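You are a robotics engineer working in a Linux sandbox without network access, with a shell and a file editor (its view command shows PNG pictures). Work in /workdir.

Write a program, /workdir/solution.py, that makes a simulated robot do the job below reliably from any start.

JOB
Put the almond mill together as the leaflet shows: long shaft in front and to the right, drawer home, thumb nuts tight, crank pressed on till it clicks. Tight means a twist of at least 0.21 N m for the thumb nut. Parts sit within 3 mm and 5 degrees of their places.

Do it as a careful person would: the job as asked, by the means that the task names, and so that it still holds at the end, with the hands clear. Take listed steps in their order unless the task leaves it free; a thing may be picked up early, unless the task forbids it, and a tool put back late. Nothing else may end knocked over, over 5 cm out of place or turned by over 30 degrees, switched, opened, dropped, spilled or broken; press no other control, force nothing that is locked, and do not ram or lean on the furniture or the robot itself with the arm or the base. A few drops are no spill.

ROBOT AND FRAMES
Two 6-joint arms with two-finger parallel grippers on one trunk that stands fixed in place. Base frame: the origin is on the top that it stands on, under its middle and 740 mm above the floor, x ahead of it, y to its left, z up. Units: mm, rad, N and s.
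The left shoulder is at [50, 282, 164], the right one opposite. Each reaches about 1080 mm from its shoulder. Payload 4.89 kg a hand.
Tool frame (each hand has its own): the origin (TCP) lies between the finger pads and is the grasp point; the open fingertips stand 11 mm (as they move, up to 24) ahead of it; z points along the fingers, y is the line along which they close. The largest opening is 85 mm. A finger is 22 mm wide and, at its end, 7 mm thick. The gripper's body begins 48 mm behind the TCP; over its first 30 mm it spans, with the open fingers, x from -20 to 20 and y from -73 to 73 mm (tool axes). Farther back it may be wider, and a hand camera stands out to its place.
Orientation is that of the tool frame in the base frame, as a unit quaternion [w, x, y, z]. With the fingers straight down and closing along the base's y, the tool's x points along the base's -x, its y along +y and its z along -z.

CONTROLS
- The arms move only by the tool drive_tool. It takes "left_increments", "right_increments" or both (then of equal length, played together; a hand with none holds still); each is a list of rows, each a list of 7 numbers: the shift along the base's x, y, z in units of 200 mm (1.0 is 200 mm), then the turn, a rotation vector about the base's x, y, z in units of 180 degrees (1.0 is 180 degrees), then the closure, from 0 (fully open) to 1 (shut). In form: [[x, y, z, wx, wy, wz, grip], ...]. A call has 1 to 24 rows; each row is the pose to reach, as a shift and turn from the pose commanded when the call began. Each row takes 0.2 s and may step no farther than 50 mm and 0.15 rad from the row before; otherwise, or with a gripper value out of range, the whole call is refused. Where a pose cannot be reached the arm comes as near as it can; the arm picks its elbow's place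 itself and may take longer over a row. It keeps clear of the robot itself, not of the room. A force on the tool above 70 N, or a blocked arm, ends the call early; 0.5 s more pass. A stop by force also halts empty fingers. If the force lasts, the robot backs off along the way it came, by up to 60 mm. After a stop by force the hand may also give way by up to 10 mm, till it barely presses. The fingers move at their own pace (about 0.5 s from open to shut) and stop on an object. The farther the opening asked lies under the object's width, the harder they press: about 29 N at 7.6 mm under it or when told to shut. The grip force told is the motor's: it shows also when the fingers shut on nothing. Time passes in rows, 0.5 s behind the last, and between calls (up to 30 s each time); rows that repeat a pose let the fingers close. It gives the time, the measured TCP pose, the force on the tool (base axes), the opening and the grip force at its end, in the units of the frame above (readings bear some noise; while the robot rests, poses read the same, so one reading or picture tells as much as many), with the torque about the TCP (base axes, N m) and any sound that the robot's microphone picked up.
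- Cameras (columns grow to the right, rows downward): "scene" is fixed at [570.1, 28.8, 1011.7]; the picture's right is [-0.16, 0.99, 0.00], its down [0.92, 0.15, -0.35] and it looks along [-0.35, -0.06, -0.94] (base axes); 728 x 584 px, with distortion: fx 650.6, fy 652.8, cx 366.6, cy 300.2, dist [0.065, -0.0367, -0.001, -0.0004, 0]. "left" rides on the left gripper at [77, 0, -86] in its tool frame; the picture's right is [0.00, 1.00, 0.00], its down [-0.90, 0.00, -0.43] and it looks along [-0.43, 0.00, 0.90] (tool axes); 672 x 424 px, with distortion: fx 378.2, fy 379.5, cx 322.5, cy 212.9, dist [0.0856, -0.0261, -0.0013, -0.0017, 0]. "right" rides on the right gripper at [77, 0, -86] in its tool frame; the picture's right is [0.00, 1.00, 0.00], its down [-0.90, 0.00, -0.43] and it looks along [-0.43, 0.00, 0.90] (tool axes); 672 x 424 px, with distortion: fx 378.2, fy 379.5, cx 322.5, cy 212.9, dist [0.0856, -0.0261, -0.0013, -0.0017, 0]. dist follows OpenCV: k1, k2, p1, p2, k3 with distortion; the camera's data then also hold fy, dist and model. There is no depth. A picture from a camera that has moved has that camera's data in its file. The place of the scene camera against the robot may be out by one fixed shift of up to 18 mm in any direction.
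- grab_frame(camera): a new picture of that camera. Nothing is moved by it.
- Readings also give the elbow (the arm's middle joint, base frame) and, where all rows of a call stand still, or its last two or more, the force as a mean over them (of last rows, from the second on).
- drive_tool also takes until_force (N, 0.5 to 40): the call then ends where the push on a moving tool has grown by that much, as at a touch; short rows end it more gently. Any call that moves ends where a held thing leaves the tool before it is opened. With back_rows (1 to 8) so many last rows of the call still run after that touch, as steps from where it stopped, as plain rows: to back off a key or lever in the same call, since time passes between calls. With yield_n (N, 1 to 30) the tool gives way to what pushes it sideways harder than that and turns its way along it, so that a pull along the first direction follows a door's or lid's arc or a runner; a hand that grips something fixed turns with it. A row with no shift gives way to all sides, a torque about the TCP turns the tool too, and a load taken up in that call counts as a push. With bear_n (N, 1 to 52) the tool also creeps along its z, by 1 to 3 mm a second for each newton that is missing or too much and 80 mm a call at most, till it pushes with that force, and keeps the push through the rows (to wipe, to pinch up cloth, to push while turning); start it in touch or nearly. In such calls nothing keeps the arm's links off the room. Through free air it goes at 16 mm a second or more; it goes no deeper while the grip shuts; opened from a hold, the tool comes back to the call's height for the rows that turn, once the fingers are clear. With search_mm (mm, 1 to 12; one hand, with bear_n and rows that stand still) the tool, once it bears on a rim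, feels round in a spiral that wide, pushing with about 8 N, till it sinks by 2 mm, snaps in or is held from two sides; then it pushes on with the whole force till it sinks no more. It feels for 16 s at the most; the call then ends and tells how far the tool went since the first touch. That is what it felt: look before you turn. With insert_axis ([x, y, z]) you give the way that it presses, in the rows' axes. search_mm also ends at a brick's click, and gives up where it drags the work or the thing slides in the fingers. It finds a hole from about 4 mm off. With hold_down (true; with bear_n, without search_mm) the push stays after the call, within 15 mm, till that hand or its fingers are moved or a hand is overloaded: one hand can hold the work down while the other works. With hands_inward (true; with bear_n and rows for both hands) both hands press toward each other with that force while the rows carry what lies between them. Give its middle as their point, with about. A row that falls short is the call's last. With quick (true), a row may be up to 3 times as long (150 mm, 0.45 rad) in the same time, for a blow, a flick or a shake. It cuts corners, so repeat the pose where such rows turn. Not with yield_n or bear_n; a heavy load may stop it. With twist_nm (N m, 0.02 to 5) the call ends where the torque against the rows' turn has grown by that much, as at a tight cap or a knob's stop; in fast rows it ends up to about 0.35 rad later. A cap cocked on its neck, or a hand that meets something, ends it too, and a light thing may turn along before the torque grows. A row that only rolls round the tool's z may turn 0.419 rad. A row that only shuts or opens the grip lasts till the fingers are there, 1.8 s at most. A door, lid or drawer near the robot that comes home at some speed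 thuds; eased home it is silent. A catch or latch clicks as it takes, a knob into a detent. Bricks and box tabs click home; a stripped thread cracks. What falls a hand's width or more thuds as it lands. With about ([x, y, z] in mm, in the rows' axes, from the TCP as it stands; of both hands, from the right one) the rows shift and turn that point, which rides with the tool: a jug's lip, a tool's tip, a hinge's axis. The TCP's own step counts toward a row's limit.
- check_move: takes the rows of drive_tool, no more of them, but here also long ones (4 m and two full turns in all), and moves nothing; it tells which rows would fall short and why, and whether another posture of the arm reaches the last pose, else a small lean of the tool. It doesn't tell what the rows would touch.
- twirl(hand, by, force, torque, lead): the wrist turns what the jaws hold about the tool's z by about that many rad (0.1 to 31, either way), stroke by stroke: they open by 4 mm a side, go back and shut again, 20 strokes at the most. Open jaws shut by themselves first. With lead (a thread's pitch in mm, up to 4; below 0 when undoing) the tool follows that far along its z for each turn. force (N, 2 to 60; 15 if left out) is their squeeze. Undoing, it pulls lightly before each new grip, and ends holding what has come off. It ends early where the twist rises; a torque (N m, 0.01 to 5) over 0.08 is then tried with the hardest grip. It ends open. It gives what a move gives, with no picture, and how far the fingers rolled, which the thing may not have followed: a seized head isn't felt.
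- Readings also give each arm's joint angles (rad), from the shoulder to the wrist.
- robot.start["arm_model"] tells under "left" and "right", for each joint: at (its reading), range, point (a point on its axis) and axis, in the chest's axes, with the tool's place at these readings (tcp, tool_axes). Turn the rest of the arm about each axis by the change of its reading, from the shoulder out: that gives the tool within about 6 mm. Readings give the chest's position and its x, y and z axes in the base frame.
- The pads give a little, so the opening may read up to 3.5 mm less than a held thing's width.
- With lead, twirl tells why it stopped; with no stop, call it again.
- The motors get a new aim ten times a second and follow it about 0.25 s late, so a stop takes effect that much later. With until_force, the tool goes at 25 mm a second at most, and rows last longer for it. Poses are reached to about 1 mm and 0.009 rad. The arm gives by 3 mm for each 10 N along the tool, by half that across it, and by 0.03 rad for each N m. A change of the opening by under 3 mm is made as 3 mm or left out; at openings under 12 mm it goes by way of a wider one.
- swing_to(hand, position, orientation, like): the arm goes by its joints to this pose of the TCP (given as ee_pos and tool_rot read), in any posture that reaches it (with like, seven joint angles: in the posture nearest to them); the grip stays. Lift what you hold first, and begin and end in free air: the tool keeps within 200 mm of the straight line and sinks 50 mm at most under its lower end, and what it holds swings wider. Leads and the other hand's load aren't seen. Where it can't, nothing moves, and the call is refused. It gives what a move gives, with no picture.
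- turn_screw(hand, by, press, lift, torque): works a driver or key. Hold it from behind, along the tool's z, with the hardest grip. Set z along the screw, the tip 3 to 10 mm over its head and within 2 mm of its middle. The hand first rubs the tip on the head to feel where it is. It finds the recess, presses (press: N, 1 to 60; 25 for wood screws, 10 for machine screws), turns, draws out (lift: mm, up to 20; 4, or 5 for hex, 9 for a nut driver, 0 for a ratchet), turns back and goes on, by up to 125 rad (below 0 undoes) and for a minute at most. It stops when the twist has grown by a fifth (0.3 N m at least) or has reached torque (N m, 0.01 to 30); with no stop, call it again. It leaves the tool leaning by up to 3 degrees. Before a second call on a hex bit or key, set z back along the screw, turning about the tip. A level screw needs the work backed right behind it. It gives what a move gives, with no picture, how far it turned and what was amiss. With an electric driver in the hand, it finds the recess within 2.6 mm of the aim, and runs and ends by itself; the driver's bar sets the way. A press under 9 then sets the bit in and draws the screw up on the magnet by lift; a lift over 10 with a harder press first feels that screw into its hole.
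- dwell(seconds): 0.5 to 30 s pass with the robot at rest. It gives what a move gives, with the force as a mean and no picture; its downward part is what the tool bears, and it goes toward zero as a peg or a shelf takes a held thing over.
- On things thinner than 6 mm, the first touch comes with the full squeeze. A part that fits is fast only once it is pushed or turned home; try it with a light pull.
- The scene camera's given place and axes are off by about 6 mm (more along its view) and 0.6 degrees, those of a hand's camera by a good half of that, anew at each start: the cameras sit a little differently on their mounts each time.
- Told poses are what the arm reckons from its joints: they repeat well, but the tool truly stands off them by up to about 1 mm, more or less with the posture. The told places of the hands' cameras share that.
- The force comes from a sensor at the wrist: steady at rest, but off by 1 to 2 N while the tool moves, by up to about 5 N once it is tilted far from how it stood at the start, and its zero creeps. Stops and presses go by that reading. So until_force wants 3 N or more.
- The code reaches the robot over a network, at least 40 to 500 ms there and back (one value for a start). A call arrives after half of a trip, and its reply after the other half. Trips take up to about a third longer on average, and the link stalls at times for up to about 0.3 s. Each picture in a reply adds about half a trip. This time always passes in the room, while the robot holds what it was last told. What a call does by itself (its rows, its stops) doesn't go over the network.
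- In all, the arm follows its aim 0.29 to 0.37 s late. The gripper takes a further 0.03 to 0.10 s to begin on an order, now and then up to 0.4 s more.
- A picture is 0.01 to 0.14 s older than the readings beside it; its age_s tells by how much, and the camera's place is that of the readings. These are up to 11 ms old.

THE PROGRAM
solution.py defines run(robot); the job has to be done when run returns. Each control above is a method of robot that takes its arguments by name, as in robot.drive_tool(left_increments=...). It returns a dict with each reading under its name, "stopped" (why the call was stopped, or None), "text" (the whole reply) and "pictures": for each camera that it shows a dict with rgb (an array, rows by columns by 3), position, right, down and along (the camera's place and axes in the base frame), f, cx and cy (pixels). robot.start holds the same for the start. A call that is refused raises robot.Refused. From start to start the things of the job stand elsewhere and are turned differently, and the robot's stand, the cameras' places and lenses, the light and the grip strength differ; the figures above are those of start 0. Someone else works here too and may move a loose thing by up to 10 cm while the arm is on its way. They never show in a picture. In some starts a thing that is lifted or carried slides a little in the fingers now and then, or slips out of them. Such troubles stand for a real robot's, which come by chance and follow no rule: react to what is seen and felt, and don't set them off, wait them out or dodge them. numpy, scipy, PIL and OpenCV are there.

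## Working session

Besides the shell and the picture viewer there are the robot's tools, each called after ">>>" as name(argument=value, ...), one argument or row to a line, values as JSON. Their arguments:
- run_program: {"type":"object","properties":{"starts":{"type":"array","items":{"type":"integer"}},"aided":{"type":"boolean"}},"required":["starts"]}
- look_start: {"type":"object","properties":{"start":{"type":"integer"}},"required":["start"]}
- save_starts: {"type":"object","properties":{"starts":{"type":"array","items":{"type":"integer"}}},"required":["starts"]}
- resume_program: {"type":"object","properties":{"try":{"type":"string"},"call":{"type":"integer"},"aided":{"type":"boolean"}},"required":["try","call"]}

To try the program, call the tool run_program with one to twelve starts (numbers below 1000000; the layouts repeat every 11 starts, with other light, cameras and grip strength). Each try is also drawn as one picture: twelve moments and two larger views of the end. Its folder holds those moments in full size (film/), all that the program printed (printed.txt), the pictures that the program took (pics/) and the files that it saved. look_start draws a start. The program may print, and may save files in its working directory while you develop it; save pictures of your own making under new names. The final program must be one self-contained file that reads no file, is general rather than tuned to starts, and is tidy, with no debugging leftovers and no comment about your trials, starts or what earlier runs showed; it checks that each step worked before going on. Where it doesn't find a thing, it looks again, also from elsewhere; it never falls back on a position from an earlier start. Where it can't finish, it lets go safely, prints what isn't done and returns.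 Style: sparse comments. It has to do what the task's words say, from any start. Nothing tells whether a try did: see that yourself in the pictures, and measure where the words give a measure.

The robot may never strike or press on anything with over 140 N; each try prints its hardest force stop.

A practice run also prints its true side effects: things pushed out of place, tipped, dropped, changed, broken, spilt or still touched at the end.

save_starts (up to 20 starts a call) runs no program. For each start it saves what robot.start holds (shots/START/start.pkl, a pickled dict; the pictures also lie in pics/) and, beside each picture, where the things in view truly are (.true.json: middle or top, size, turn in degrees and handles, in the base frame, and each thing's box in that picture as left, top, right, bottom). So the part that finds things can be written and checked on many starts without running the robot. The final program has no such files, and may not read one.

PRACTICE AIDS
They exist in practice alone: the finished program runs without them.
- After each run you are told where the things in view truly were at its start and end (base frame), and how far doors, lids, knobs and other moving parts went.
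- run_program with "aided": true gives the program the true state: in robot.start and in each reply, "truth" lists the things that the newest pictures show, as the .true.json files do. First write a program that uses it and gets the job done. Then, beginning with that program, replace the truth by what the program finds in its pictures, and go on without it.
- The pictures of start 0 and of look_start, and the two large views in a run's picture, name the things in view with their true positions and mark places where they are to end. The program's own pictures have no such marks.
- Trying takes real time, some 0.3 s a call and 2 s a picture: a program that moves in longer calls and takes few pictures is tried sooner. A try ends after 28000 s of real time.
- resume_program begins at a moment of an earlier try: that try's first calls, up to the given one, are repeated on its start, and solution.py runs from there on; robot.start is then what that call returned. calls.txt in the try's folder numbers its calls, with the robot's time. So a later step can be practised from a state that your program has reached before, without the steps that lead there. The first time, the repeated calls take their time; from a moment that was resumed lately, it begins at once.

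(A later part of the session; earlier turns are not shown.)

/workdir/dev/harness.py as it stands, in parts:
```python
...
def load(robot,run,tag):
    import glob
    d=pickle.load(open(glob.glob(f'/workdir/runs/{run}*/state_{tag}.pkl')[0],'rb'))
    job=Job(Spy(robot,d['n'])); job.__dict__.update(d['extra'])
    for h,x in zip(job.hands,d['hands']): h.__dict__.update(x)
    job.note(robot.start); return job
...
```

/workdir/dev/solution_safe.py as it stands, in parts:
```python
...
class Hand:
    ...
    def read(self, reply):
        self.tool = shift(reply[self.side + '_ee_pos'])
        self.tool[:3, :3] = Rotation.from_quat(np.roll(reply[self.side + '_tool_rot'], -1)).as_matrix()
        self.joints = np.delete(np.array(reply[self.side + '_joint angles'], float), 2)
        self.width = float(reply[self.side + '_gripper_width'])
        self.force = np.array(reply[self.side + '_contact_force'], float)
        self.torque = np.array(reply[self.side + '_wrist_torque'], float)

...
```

```bash
cd /workdir && python3 dev/final.py solution.py && diff dev/solution_safe.py solution.py
```

```text
1944 lines, longest 135
232c232
<         faces = {s.stuff: np.c_[xy, top - 2][on & (stuff == s.stuff)][:count] for s in self.solids}
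---
>         faces = {s.stuff: np.c_[xy, top - 2][shown][:count] for s in self.solids if (shown := on & (stuff == s.stuff)).any()}
316c316
<     """A way in which a shape lies on the table, tipped about its x; it looks the same after a turn by period."""
---
>     """A way in which a shape lies on the table, tipped by a rotation vector; it looks the same after a turn by period."""
318,319c318,319
<     def __init__(self, shape, period=2 * PI, tip=0.0, clear=0.0):
<         self.pose, self.period = shift((clear - shape.lowest(turn(tip * X))) * Z) @ turn(tip * X), period
---
>     def __init__(self, shape, period=2 * PI, tip=0 * X, clear=0.0):
>         self.pose, self.period = shift((clear - shape.lowest(turn(tip))) * Z) @ turn(tip), period
342c342
< NUT = Kind(nut_shape(), (0,), (0, PI), (2 * PI, 0.73), (2 * PI, PI / 2))
---
> NUT = Kind(nut_shape(), (0,), (0, PI * X), (2 * PI, 0.73 * X), (2 * PI, PI / 2 * X))
345c345
<     'drawer': Kind(drawer_shape()),
---
>     'drawer': Kind(drawer_shape(), (), (2 * PI, PI / 2 * Y), (2 * PI, -PI / 2 * Y)),
347c347
<     'short roller': Kind(roller_shape(57.8), (PI, 0, 8), (PI,)),
---
>     'short roller': Kind(roller_shape(57.8), (PI, 0 * X, 8), (PI,)),
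349,351c349,351
<     'hopper': Kind(hopper_shape(), (PI,)),
<     'lid': Kind(lid_shape(), (PI,)),
<     'crank': Kind(crank_shape(), (), (2 * PI, PI)),
---
>     'hopper': Kind(hopper_shape(), (PI,), (2 * PI, 1.226 * X), (PI, PI * X), (2 * PI, 2.357 * Y)),
>     'lid': Kind(lid_shape(), (PI,), (2 * PI, 2.326 * Y), (2 * PI, 2.61 * X), (PI, PI * X)),
>     'crank': Kind(crank_shape(), (), (2 * PI, PI * X), (2 * PI, (-0.41, -1.516, 0))),
824c824
<             lies = -4 < above(apply(pose, kind.points), things).min() < 8 and shades.gain(pose) > 0
---
>             lies = -4 < above(apply(pose, kind.points), things).min() < 8 and (shades.gain(pose) > 0 or support > 0.6)
1187a1188,1189
>     walls += [Grasp(np.array([x, y, 41.4]), c, t, 3.4, 14) for x in (-15, 15) for y in (50.1, -50.1)
>               for c in both(Y) for t in tilts(60, 15)]
1363c1365
<                 if tipped and tipping(spot) > tipping(pose) - 1.5:
---
>                 if tipped and tipping(spot) > max(tipping(pose) - 1.5, 0.2):
1425a1428,1433
> def lookalikes(name, pose):
>     """The turns after which a part looks nearly the same; the drawer on its side may also be open either way."""
>     on_side = name == 'drawer' and abs(pose[2, 2]) < 0.5
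>     return yaws(2) + [yaw @ shift(41.4 * Z) @ turn(PI * Y) for yaw in yaws(2) if on_side]
> 
> 
1546a1555
>         turns = lookalikes(names[0], parts[0])
1550c1559
<             ends = [part @ yaw for part in parts for yaw in yaws(2)]
---
>             ends = [part @ way for part in parts for way in turns]
1556c1565
<         del parts[support.argmax() // 2]
---
>         del parts[support.argmax() // len(turns)]
```

>>> run_program(
  starts=[111,112,113,114,115,116,117,118,119,120,121,122],
)

```text
start 111: the program ran to its end; ended at 903 s after 450 calls; force stops 0; side effects: none; picture: runs/064_start111/film.png
truly, at the start (base frame, mm): flour drawer middle [88.0, 171.0, 21.0], turned -90.0 degrees; short shaft roller middle [278.0, -147.0, 30.0], turned -10.0 degrees; long shaft roller middle [191.0, -152.0, 30.0], turned 4.0 degrees; mill hopper middle [290.0, 158.0, 28.0], turned -155.0 degrees; hopper lid middle [215.0, 338.0, 17.0], turned -122.0 degrees; thumb nut middle [-2.0, -77.0, 9.0], turned -88.0 degrees; thumb nut middle [47.0, -84.0, 9.0], turned -101.0 degrees; mill crank middle [62.0, -278.0, 9.0], turned -21.0 degrees; leaflet middle [499.0, 94.0, 133.0], turned -91.0 degrees
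truly, at the end (base frame, mm): flour drawer middle [205.0, 10.0, 29.0], turned -90.0 degrees; long shaft roller middle [192.0, -12.0, 98.0], turned -180.0 degrees; mill hopper middle [215.0, 10.0, 153.0], turned 90.0 degrees; hopper lid middle [216.0, 10.0, 191.0], turned 91.0 degrees; thumb nut middle [215.0, -58.0, 137.0], turned -143.0 degrees; thumb nut middle [215.0, 78.0, 137.0], turned -166.0 degrees; mill crank middle [192.0, -109.0, 68.0], turned 177.0 degrees; leaflet middle [499.0, 94.0, 133.0], turned -91.0 degrees; roller rest middle [237.0, -138.0, 7.0], turned -102.0 degrees; gun barrel middle [280.0, -580.0, 45.0], turned -90.0 degrees; round nozzle middle [175.0, -524.0, 22.0], turned -90.0 degrees; nozzle block middle [175.0, -560.0, 11.0], turned -90.0 degrees; star nozzle middle [175.0, -596.0, 22.0], turned -90.0 degrees
Trying again: the first nut is not where it was.
The almond mill is together.

start 112: the program ran to its end; ended at 901 s after 374 calls; force stops 0; side effects: am nut2 on the floor; picture: runs/064_start112/film.png
truly, at the start (base frame, mm): flour drawer middle [34.0, 133.0, 21.0], turned -97.0 degrees; short shaft roller middle [322.0, -226.0, 30.0], turned 6.0 degrees; long shaft roller middle [241.0, -257.0, 30.0], turned 21.0 degrees; mill hopper middle [288.0, 217.0, 28.0], turned -125.0 degrees; hopper lid middle [128.0, 292.0, 17.0], turned 161.0 degrees; thumb nut middle [173.0, -90.0, 9.0], turned -73.0 degrees; thumb nut middle [3.0, -131.0, 9.0], turned -32.0 degrees; mill crank middle [60.0, -288.0, 9.0], turned -28.0 degrees; leaflet middle [502.0, 28.0, 133.0], turned -85.0 degrees
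truly, at the end (base frame, mm): flour drawer middle [205.0, 10.0, 29.0], turned -90.0 degrees; short shaft roller middle [237.0, 11.0, 98.0], turned -1.0 degrees; long shaft roller middle [192.0, -13.0, 98.0], turned 1.0 degrees; mill hopper middle [215.0, 11.0, 153.0], turned 90.0 degrees; hopper lid middle [128.0, 292.0, 17.0], turned 161.0 degrees; thumb nut middle [215.0, 78.0, 137.0], turned 179.0 degrees; thumb nut middle [-1088.0, -558.0, -726.0], turned 122.0 degrees; mill crank middle [60.0, -288.0, 9.0], turned -28.0 degrees; roller rest middle [281.0, -230.0, 7.0], turned -85.0 degrees; gun barrel middle [280.0, -580.0, 45.0], turned -90.0 degrees; round nozzle middle [175.0, -524.0, 22.0], turned -90.0 degrees; leaflet middle [502.0, 28.0, 133.0], turned -85.0 degrees; nozzle block middle [175.0, -560.0, 11.0], turned -90.0 degrees; star nozzle middle [175.0, -596.0, 22.0], turned -90.0 degrees
Trying again: the second nut slipped out of the hand.
Stopped: the second nut was not found.
Not done: second nut, crank, lid.

start 113: the program ran to its end; ended at 915 s after 446 calls; force stops 0; side effects: none; picture: runs/064_start113/film.png
truly, at the start (base frame, mm): flour drawer middle [315.0, -81.0, 21.0], turned 80.0 degrees; short shaft roller middle [61.0, 232.0, 30.0], turned 171.0 degrees; long shaft roller middle [148.0, 241.0, 30.0], turned -174.0 degrees; mill hopper middle [41.0, -168.0, 28.0], turned 104.0 degrees; hopper lid middle [243.0, -233.0, 17.0], turned -13.0 degrees; thumb nut middle [187.0, -78.0, 9.0], turned 29.0 degrees; thumb nut middle [300.0, 84.0, 9.0], turned -28.0 degrees; mill crank middle [316.0, 263.0, 9.0], turned 167.0 degrees
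truly, at the end (base frame, mm): flour drawer middle [145.0, 39.0, 29.0], turned 91.0 degrees; short shaft roller middle [112.0, 40.0, 98.0], turned 0.0 degrees; long shaft roller middle [158.0, 62.0, 98.0], turned 0.0 degrees; mill hopper middle [135.0, 41.0, 153.0], turned 90.0 degrees; hopper lid middle [136.0, 40.0, 191.0], turned 90.0 degrees; thumb nut middle [135.0, 108.0, 137.0], turned 94.0 degrees; thumb nut middle [135.0, -28.0, 137.0], turned 66.0 degrees; mill crank middle [157.0, 159.0, 68.0], turned -178.0 degrees; roller rest middle [103.0, 225.0, 7.0], turned 80.0 degrees
The almond mill is together.

start 114: the program ran to its end; ended at 928 s after 474 calls; force stops 0; side effects: none; picture: runs/064_start114/film.png
truly, at the start (base frame, mm): flour drawer middle [45.0, 130.0, 21.0], turned -60.0 degrees; short shaft roller middle [250.0, -199.0, 30.0], turned 2.0 degrees; long shaft roller middle [166.0, -224.0, 30.0], turned 17.0 degrees; mill hopper middle [226.0, 232.0, 28.0], turned -116.0 degrees; hopper lid middle [23.0, 293.0, 17.0], turned -127.0 degrees; thumb nut middle [91.0, -115.0, 9.0], turned -64.0 degrees; thumb nut middle [37.0, -125.0, 9.0], turned -57.0 degrees; mill crank middle [19.0, -271.0, 9.0], turned -30.0 degrees; leaflet middle [440.0, 22.0, 133.0], turned -96.0 degrees
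truly, at the end (base frame, mm): flour drawer middle [155.0, 10.0, 29.0], turned -90.0 degrees; short shaft roller middle [188.0, 10.0, 98.0], turned -1.0 degrees; long shaft roller middle [142.0, -13.0, 98.0], turned 180.0 degrees; mill hopper middle [165.0, 9.0, 153.0], turned 90.0 degrees; hopper lid middle [165.0, 9.0, 191.0], turned 90.0 degrees; thumb nut middle [165.0, -58.0, 137.0], turned -90.0 degrees; thumb nut middle [165.0, 78.0, 137.0], turned -173.0 degrees; mill crank middle [142.0, -110.0, 68.0], turned 174.0 degrees; roller rest middle [208.0, -200.0, 7.0], turned -89.0 degrees; leaflet middle [440.0, 22.0, 133.0], turned -96.0 degrees; gun barrel middle [230.0, -580.0, 45.0], turned -90.0 degrees; round nozzle middle [125.0, -524.0, 22.0], turned -90.0 degrees
Trying again: the fingers missed the first nut.
Trying again: the lid slipped out of the hand.
The almond mill is together.

start 115: the program ran to its end; ended at 958 s after 465 calls; force stops 0; side effects: none; picture: runs/064_start115/film.png
truly, at the start (base frame, mm): flour drawer middle [239.0, 114.0, 21.0], turned -14.0 degrees; short shaft roller middle [309.0, -210.0, 30.0], turned 5.0 degrees; long shaft roller middle [226.0, -238.0, 30.0], turned 19.0 degrees; mill hopper middle [261.0, 325.0, 28.0], turned 65.0 degrees; hopper lid middle [17.0, 255.0, 17.0], turned -5.0 degrees; thumb nut middle [128.0, -162.0, 9.0], turned -61.0 degrees; thumb nut middle [14.0, -177.0, 9.0], turned -88.0 degrees; leaflet middle [507.0, -31.0, 133.0], turned -88.0 degrees; roller rest middle [267.0, -213.0, 7.0], turned -87.0 degrees
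truly, at the end (base frame, mm): flour drawer middle [205.0, -39.0, 29.0], turned -90.0 degrees; short shaft roller middle [237.0, -40.0, 98.0], turned -1.0 degrees; long shaft roller middle [192.0, -63.0, 98.0], turned 180.0 degrees; mill hopper middle [215.0, -40.0, 153.0], turned -90.0 degrees; hopper lid middle [214.0, -40.0, 191.0], turned -90.0 degrees; thumb nut middle [215.0, -108.0, 137.0], turned -86.0 degrees; thumb nut middle [215.0, 28.0, 137.0], turned 155.0 degrees; mill crank middle [192.0, -160.0, 68.0], turned 180.0 degrees; roller rest middle [267.0, -213.0, 7.0], turned -87.0 degrees; leaflet middle [507.0, -31.0, 133.0], turned -88.0 degrees; round nozzle middle [175.0, -574.0, 22.0], turned -90.0 degrees; gun barrel middle [280.0, -630.0, 45.0], turned -90.0 degrees
The almond mill is together.

start 116: the program ran to its end; ended at 968 s after 439 calls; force stops 0; side effects: none; picture: runs/064_start116/film.png
truly, at the start (base frame, mm): flour drawer middle [34.0, 127.0, 21.0], turned -92.0 degrees; short shaft roller middle [271.0, -194.0, 30.0], turned -3.0 degrees; long shaft roller middle [185.0, -211.0, 30.0], turned 12.0 degrees; mill hopper middle [341.0, 305.0, 28.0], turned 138.0 degrees; hopper lid middle [84.0, 261.0, 17.0], turned 86.0 degrees; thumb nut middle [164.0, -49.0, 9.0], turned -115.0 degrees; thumb nut middle [80.0, -150.0, 9.0], turned -122.0 degrees; mill crank middle [66.0, -246.0, 9.0], turned 1.0 degrees; leaflet middle [449.0, -38.0, 133.0], turned -92.0 degrees; roller rest middle [229.0, -191.0, 7.0], turned -94.0 degrees
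truly, at the end (base frame, mm): flour drawer middle [205.0, 61.0, 29.0], turned -90.0 degrees; short shaft roller middle [237.0, 60.0, 98.0], turned -1.0 degrees; long shaft roller middle [192.0, 38.0, 98.0], turned -180.0 degrees; mill hopper middle [215.0, 60.0, 153.0], turned -90.0 degrees; hopper lid middle [215.0, 60.0, 191.0], turned 90.0 degrees; thumb nut middle [215.0, -8.0, 137.0], turned -170.0 degrees; thumb nut middle [215.0, 128.0, 137.0], turned 179.0 degrees; mill crank middle [192.0, -59.0, 68.0], turned 179.0 degrees; roller rest middle [229.0, -191.0, 7.0], turned -94.0 degrees; gun barrel middle [280.0, -530.0, 45.0], turned -90.0 degrees; round nozzle middle [175.0, -474.0, 22.0], turned -90.0 degrees; leaflet middle [449.0, -38.0, 133.0], turned -92.0 degrees; nozzle block middle [175.0, -510.0, 11.0], turned -90.0 degrees; star nozzle middle [175.0, -546.0, 22.0], turned -90.0 degrees
The almond mill is together.

start 117: the program ran to its end; ended at 1070 s after 432 calls; force stops 0; side effects: none; picture: runs/064_start117/film.png
truly, at the start (base frame, mm): flour drawer middle [61.0, 141.0, 21.0], turned -58.0 degrees; short shaft roller middle [311.0, -146.0, 30.0], turned -10.0 degrees; long shaft roller middle [224.0, -153.0, 30.0], turned 5.0 degrees; mill hopper middle [281.0, 166.0, 28.0], turned -63.0 degrees; hopper lid middle [44.0, 260.0, 17.0], turned 97.0 degrees; thumb nut middle [52.0, -66.0, 9.0], turned 72.0 degrees; thumb nut middle [116.0, -118.0, 9.0], turned 142.0 degrees; mill crank middle [125.0, -297.0, 9.0], turned 13.0 degrees; leaflet middle [498.0, -49.0, 133.0], turned -85.0 degrees; roller rest middle [270.0, -138.0, 7.0], turned -101.0 degrees
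truly, at the end (base frame, mm): flour drawer middle [204.0, 11.0, 29.0], turned -91.0 degrees; short shaft roller middle [237.0, 10.0, 98.0], turned 0.0 degrees; long shaft roller middle [193.0, -13.0, 98.0], turned 1.0 degrees; mill hopper middle [215.0, 9.0, 153.0], turned 90.0 degrees; hopper lid middle [44.0, 260.0, 17.0], turned 97.0 degrees; thumb nut middle [127.0, -22.0, 17.0], turned 142.0 degrees; thumb nut middle [215.0, 78.0, 137.0], turned 110.0 degrees; roller rest middle [270.0, -138.0, 7.0], turned -101.0 degrees; leaflet middle [498.0, -49.0, 133.0], turned -85.0 degrees; gun barrel middle [280.0, -580.0, 45.0], turned -90.0 degrees; round nozzle middle [175.0, -524.0, 22.0], turned -90.0 degrees; nozzle block middle [175.0, -560.0, 11.0], turned -90.0 degrees; star nozzle middle [175.0, -596.0, 22.0], turned -90.0 degrees
Trying again: the first nut slipped out of the hand.
Trying again: the second nut slipped out of the hand.
Trying again: no hand has room.
Trying again: no hand has room.
Trying again: no hand has room.
Trying again: no hand has room.
Trying again: no hand has room.
Trying again: no hand has room.
Trying again: no hand has room.
Trying again: no hand has room.
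Trying again: no hand has room.
Trying again: no hand has room.
Stopped: the second nut could not be put in.
Not done: second nut, crank, lid.

start 118: the program ran to its end; ended at 931 s after 464 calls; force stops 0; side effects: none; picture: runs/064_start118/film.png
truly, at the start (base frame, mm): flour drawer middle [110.0, 135.0, 21.0], turned -79.0 degrees; short shaft roller middle [332.0, -192.0, 30.0], turned -2.0 degrees; long shaft roller middle [247.0, -210.0, 30.0], turned 13.0 degrees; mill hopper middle [274.0, 242.0, 28.0], turned 84.0 degrees; thumb nut middle [147.0, -224.0, 9.0], turned -22.0 degrees; thumb nut middle [103.0, -103.0, 9.0], turned 102.0 degrees; mill crank middle [140.0, -305.0, 9.0], turned -26.0 degrees; leaflet middle [515.0, 70.0, 133.0], turned -91.0 degrees; roller rest middle [290.0, -189.0, 7.0], turned -93.0 degrees
truly, at the end (base frame, mm): flour drawer middle [205.0, 10.0, 29.0], turned -90.0 degrees; short shaft roller middle [237.0, 10.0, 98.0], turned -1.0 degrees; long shaft roller middle [192.0, -13.0, 98.0], turned -180.0 degrees; mill hopper middle [215.0, 11.0, 153.0], turned -89.0 degrees; hopper lid middle [215.0, 11.0, 191.0], turned -89.0 degrees; thumb nut middle [215.0, 78.0, 137.0], turned -109.0 degrees; thumb nut middle [215.0, -58.0, 137.0], turned 76.0 degrees; mill crank middle [191.0, -110.0, 68.0], turned 179.0 degrees; roller rest middle [290.0, -189.0, 7.0], turned -93.0 degrees; leaflet middle [515.0, 70.0, 133.0], turned -91.0 degrees; gun barrel middle [280.0, -580.0, 45.0], turned -90.0 degrees; round nozzle middle [175.0, -524.0, 22.0], turned -90.0 degrees; nozzle block middle [175.0, -560.0, 11.0], turned -90.0 degrees; star nozzle middle [175.0, -596.0, 22.0], turned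 -90.0 degrees
Trying again: the hopper is not where it was.
The almond mill is together.

start 119: the program ran to its end; ended at 877 s after 439 calls; force stops 0; side effects: none; picture: runs/064_start119/film.png
truly, at the start (base frame, mm): flour drawer middle [48.0, 173.0, 21.0], turned -93.0 degrees; short shaft roller middle [310.0, -240.0, 30.0], turned -7.0 degrees; long shaft roller middle [224.0, -251.0, 30.0], turned 8.0 degrees; mill hopper middle [297.0, 191.0, 28.0], turned 61.0 degrees; hopper lid middle [124.0, 294.0, 17.0], turned 168.0 degrees; thumb nut middle [130.0, -172.0, 9.0], turned 19.0 degrees; thumb nut middle [186.0, -133.0, 9.0], turned -78.0 degrees; leaflet middle [499.0, 14.0, 133.0], turned -87.0 degrees; roller rest middle [269.0, -234.0, 7.0], turned -98.0 degrees
truly, at the end (base frame, mm): flour drawer middle [205.0, 11.0, 29.0], turned -90.0 degrees; short shaft roller middle [238.0, 10.0, 98.0], turned -1.0 degrees; long shaft roller middle [192.0, -12.0, 98.0], turned -180.0 degrees; mill hopper middle [215.0, 10.0, 153.0], turned -89.0 degrees; hopper lid middle [215.0, 10.0, 191.0], turned -89.0 degrees; thumb nut middle [215.0, 78.0, 137.0], turned -100.0 degrees; thumb nut middle [215.0, -58.0, 137.0], turned -76.0 degrees; mill crank middle [191.0, -110.0, 68.0], turned 180.0 degrees; roller rest middle [269.0, -234.0, 7.0], turned -98.0 degrees; gun barrel middle [280.0, -580.0, 45.0], turned -90.0 degrees; round nozzle middle [175.0, -524.0, 22.0], turned -90.0 degrees; leaflet middle [499.0, 14.0, 133.0], turned -87.0 degrees; nozzle block middle [175.0, -560.0, 11.0], turned -90.0 degrees; star nozzle middle [175.0, -596.0, 22.0], turned -90.0 degrees
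The almond mill is together.

start 120: the program ran to its end; ended at 1896 s after 653 calls; force stops 0; side effects: none; picture: runs/064_start120/film.png
truly, at the start (base frame, mm): flour drawer middle [63.0, 124.0, 21.0], turned -67.0 degrees; short shaft roller middle [309.0, -141.0, 30.0], turned -5.0 degrees; long shaft roller middle [223.0, -154.0, 30.0], turned 9.0 degrees; mill hopper middle [300.0, 169.0, 28.0], turned 141.0 degrees; hopper lid middle [114.0, 271.0, 17.0], turned -148.0 degrees; thumb nut middle [52.0, -61.0, 9.0], turned -99.0 degrees; thumb nut middle [118.0, -121.0, 9.0], turned -77.0 degrees; mill crank middle [74.0, -263.0, 9.0], turned -29.0 degrees; leaflet middle [527.0, 53.0, 133.0], turned -89.0 degrees
truly, at the end (base frame, mm): flour drawer middle [205.0, 9.0, 29.0], turned -90.0 degrees; short shaft roller middle [237.0, 10.0, 98.0], turned 0.0 degrees; long shaft roller middle [192.0, -12.0, 98.0], turned 180.0 degrees; mill hopper middle [215.0, 10.0, 153.0], turned -90.0 degrees; hopper lid middle [215.0, 10.0, 191.0], turned 90.0 degrees; thumb nut middle [215.0, 78.0, 137.0], turned -35.0 degrees; thumb nut middle [215.0, -58.0, 137.0], turned -163.0 degrees; mill crank middle [193.0, -109.0, 68.0], turned 0.0 degrees; roller rest middle [267.0, -136.0, 7.0], turned -96.0 degrees; gun barrel middle [280.0, -580.0, 45.0], turned -90.0 degrees; round nozzle middle [175.0, -524.0, 22.0], turned -90.0 degrees; leaflet middle [527.0, 53.0, 133.0], turned -89.0 degrees; nozzle block middle [175.0, -560.0, 11.0], turned -90.0 degrees; star nozzle middle [175.0, -596.0, 22.0], turned -90.0 degrees
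Trying again: the drawer slipped out of the hand.
Trying again: the drawer slipped out of the hand.
Trying again: the lid slipped out of the hand.
The almond mill is together.

start 121: the program ran to its end; ended at 1079 s after 435 calls; force stops 0; side effects: none; picture: runs/064_start121/film.png
truly, at the start (base frame, mm): flour drawer middle [267.0, -94.0, 21.0], turned 100.0 degrees; short shaft roller middle [34.0, 247.0, 30.0], turned 153.0 degrees; long shaft roller middle [119.0, 228.0, 30.0], turned 167.0 degrees; mill hopper middle [61.0, -168.0, 28.0], turned 105.0 degrees; hopper lid middle [314.0, -273.0, 17.0], turned 142.0 degrees; thumb nut middle [320.0, 62.0, 9.0], turned 126.0 degrees; thumb nut middle [285.0, 195.0, 9.0], turned 103.0 degrees; mill crank middle [259.0, 302.0, 9.0], turned -179.0 degrees
truly, at the end (base frame, mm): flour drawer middle [145.0, 39.0, 29.0], turned 91.0 degrees; short shaft roller middle [112.0, 40.0, 98.0], turned 0.0 degrees; long shaft roller middle [158.0, 62.0, 98.0], turned 0.0 degrees; mill hopper middle [135.0, 40.0, 153.0], turned 90.0 degrees; hopper lid middle [136.0, 40.0, 191.0], turned 90.0 degrees; thumb nut middle [135.0, -28.0, 137.0], turned -142.0 degrees; thumb nut middle [135.0, 108.0, 137.0], turned -163.0 degrees; mill crank middle [159.0, 159.0, 68.0], turned 0.0 degrees; roller rest middle [71.0, 227.0, 7.0], turned 62.0 degrees
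The almond mill is together.

start 122: the program ran to its end; ended at 935 s after 456 calls; force stops 0; side effects: none; picture: runs/064_start122/film.png
truly, at the start (base frame, mm): flour drawer middle [88.0, 171.0, 21.0], turned -90.0 degrees; short shaft roller middle [278.0, -147.0, 30.0], turned -10.0 degrees; long shaft roller middle [191.0, -152.0, 30.0], turned 4.0 degrees; mill hopper middle [290.0, 158.0, 28.0], turned -155.0 degrees; hopper lid middle [215.0, 338.0, 17.0], turned -122.0 degrees; thumb nut middle [-2.0, -77.0, 9.0], turned -88.0 degrees; thumb nut middle [47.0, -84.0, 9.0], turned -101.0 degrees; mill crank middle [62.0, -278.0, 9.0], turned -21.0 degrees; leaflet middle [499.0, 94.0, 133.0], turned -91.0 degrees
truly, at the end (base frame, mm): flour drawer middle [205.0, 10.0, 29.0], turned -90.0 degrees; short shaft roller middle [237.0, 10.0, 98.0], turned -1.0 degrees; long shaft roller middle [192.0, -12.0, 98.0], turned -180.0 degrees; mill hopper middle [214.0, 10.0, 153.0], turned 90.0 degrees; hopper lid middle [215.0, 10.0, 191.0], turned 90.0 degrees; thumb nut middle [215.0, -58.0, 137.0], turned -143.0 degrees; thumb nut middle [215.0, 78.0, 137.0], turned 172.0 degrees; mill crank middle [193.0, -109.0, 68.0], turned 0.0 degrees; leaflet middle [499.0, 94.0, 133.0], turned -91.0 degrees; roller rest middle [237.0, -138.0, 7.0], turned -102.0 degrees; gun barrel middle [280.0, -580.0, 45.0], turned -90.0 degrees; round nozzle middle [175.0, -524.0, 22.0], turned -90.0 degrees; nozzle block middle [175.0, -560.0, 11.0], turned -90.0 degrees; star nozzle middle [175.0, -596.0, 22.0], turned -90.0 degrees
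The almond mill is together.
```

```bash
cd /workdir && cp solution.py dev/solution_safe.py; python3 - <<'E'
import glob,json
for run in ('064_start112','064_start117'):
    L=open(f'/workdir/runs/{run}/calls.txt').read().splitlines()
    g=[int(l.split()[0]) for l in L if 'grab_frame' in l]
    fs=sorted(glob.glob(f'/workdir/runs/{run}/pics/*.png'))[3:]
    print(run,len(g),len(fs))
    print([(a,f.split('/')[-1][:-4],[round(x) for x in json.load(open(f[:-4]+'.json'))['position']]) for a,f in zip(g,fs) if 225<a<330])
E
```

```text
064_start112 97 97
[(257, '296_right', [215, 0, 308]), (260, '300_left', [214, 212, 371]), (262, '302_left', [317, 256, 312]), (267, '307_right', [-36, -66, 175]), (271, '312_right', [-38, -64, 116]), (275, '316_right', [-128, -126, 254]), (277, '318_right', [48, -149, 286]), (279, '320_right', [47, -104, 287]), (281, '323_right', [60, -63, 285]), (283, '325_right', [-8, -227, 254]), (285, '327_right', [-75, -110, 254]), (287, '329_right', [-44, -122, 193]), (289, '331_right', [-7, -183, 253]), (291, '333_right', [60, -254, 286]), (293, '336_right', [112, -178, 253]), (295, '338_right', [229, -63, 286]), (298, '341_right', [113, -43, 254]), (301, '344_left', [128, 226, 254]), (304, '347_left', [266, 110, 195]), (307, '351_left', [83, 150, 286]), (309, '353_left', [146, 126, 374]), (311, '355_left', [172, -14, 406]), (314, '358_left', [78, 9, 374]), (317, '361_right', [206, -341, 285]), (319, '363_right', [347, -233, 255]), (322, '367_right', [364, -300, 254]), (325, '370_left', [230, 245, 254]), (327, '372_left', [333, 288, 194])]
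064_start117 121 121
[(284, '324_right', [214, 1, 309]), (287, '328_left', [213, 211, 372]), (289, '330_left', [317, 256, 311]), (293, '334_right', [34, -41, 190]), (297, '338_right', [26, -25, 132]), (301, '343_right', [48, -174, 259]), (303, '345_right', [74, -35, 292]), (306, '348_right', [138, -98, 292]), (308, '350_right', [161, -23, 206]), (310, '353_right', [50, -157, 137]), (312, '355_right', [39, -72, 182]), (314, '357_right', [87, 1, 276]), (316, '359_right', [60, -138, 244]), (318, '361_right', [151, -63, 276]), (320, '363_right', [161, -22, 207]), (322, '366_right', [48, -156, 138]), (324, '368_right', [39, -73, 182]), (326, '370_right', [87, 1, 276]), (328, '372_right', [60, -138, 245])]
```

View /workdir/runs/064_start117/film.png

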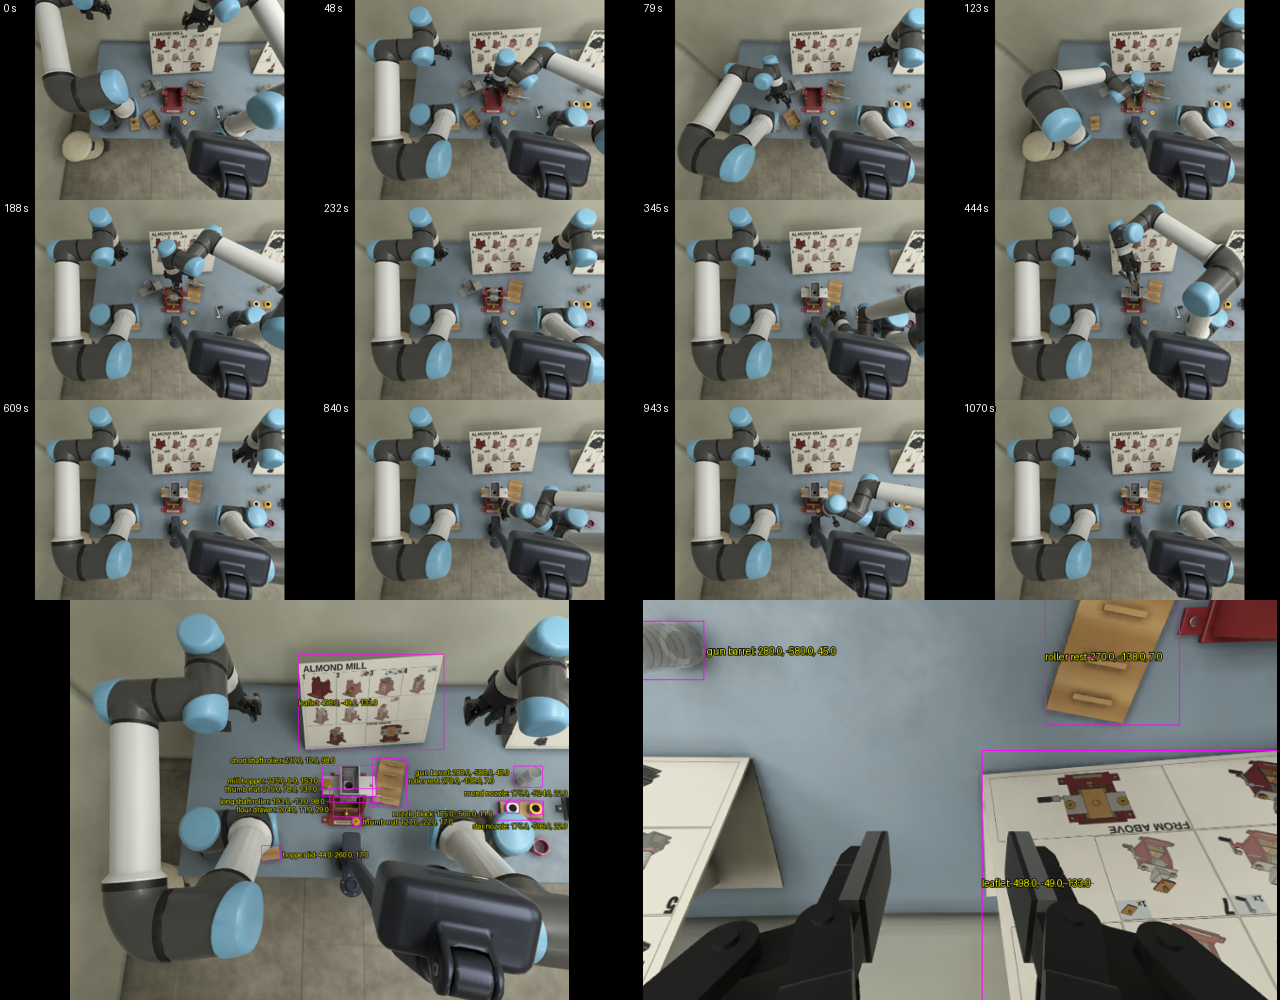

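```bash
cd /workdir && cmp solution.py dev/solution_safe.py && echo same && wc solution.py && python3 -m py_compile solution.py && echo compiles && ls -la solution.py && ls -d */ | head -30 && grep -n "open(\|truth\|pickle\|np.load\|imread\|imwrite\|\.save(" solution.py | head
```

```text
same
 1943 12464 95675 solution.py
compiles
-rw-r--r-- 1 agent agent 95675 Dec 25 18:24 solution.py
__pycache__/
dev/
pics/
runs/
shots/
src/
start0/
```

```bash
cd /workdir && ls -d */064* 2>/dev/null; for d in $(ls -d */064* 2>/dev/null); do echo "== $d"; cat $d/printed.txt | head -20; done
```

```text
runs/064_start111
runs/064_start112
runs/064_start113
runs/064_start114
runs/064_start115
runs/064_start116
runs/064_start117
runs/064_start118
runs/064_start119
runs/064_start120
runs/064_start121
runs/064_start122
== runs/064_start111
Trying again: the first nut is not where it was.
The almond mill is together.
== runs/064_start112
Trying again: the second nut slipped out of the hand.
Stopped: the second nut was not found.
Not done: second nut, crank, lid.
== runs/064_start113
The almond mill is together.
== runs/064_start114
Trying again: the fingers missed the first nut.
Trying again: the lid slipped out of the hand.
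The almond mill is together.
== runs/064_start115
The almond mill is together.
== runs/064_start116
The almond mill is together.
== runs/064_start117
Trying again: the first nut slipped out of the hand.
Trying again: the second nut slipped out of the hand.
Trying again: no hand has room.
Trying again: no hand has room.
Trying again: no hand has room.
Trying again: no hand has room.
Trying again: no hand has room.
Trying again: no hand has room.
Trying again: no hand has room.
Trying again: no hand has room.
Trying again: no hand has room.
Trying again: no hand has room.
Stopped: the second nut could not be put in.
Not done: second nut, crank, lid.
== runs/064_start118
Trying again: the hopper is not where it was.
The almond mill is together.
== runs/064_start119
The almond mill is together.
== runs/064_start120
Trying again: the drawer slipped out of the hand.
Trying again: the drawer slipped out of the hand.
Trying again: the lid slipped out of the hand.
The almond mill is together.
== runs/064_start121
The almond mill is together.
== runs/064_start122
The almond mill is together.
```

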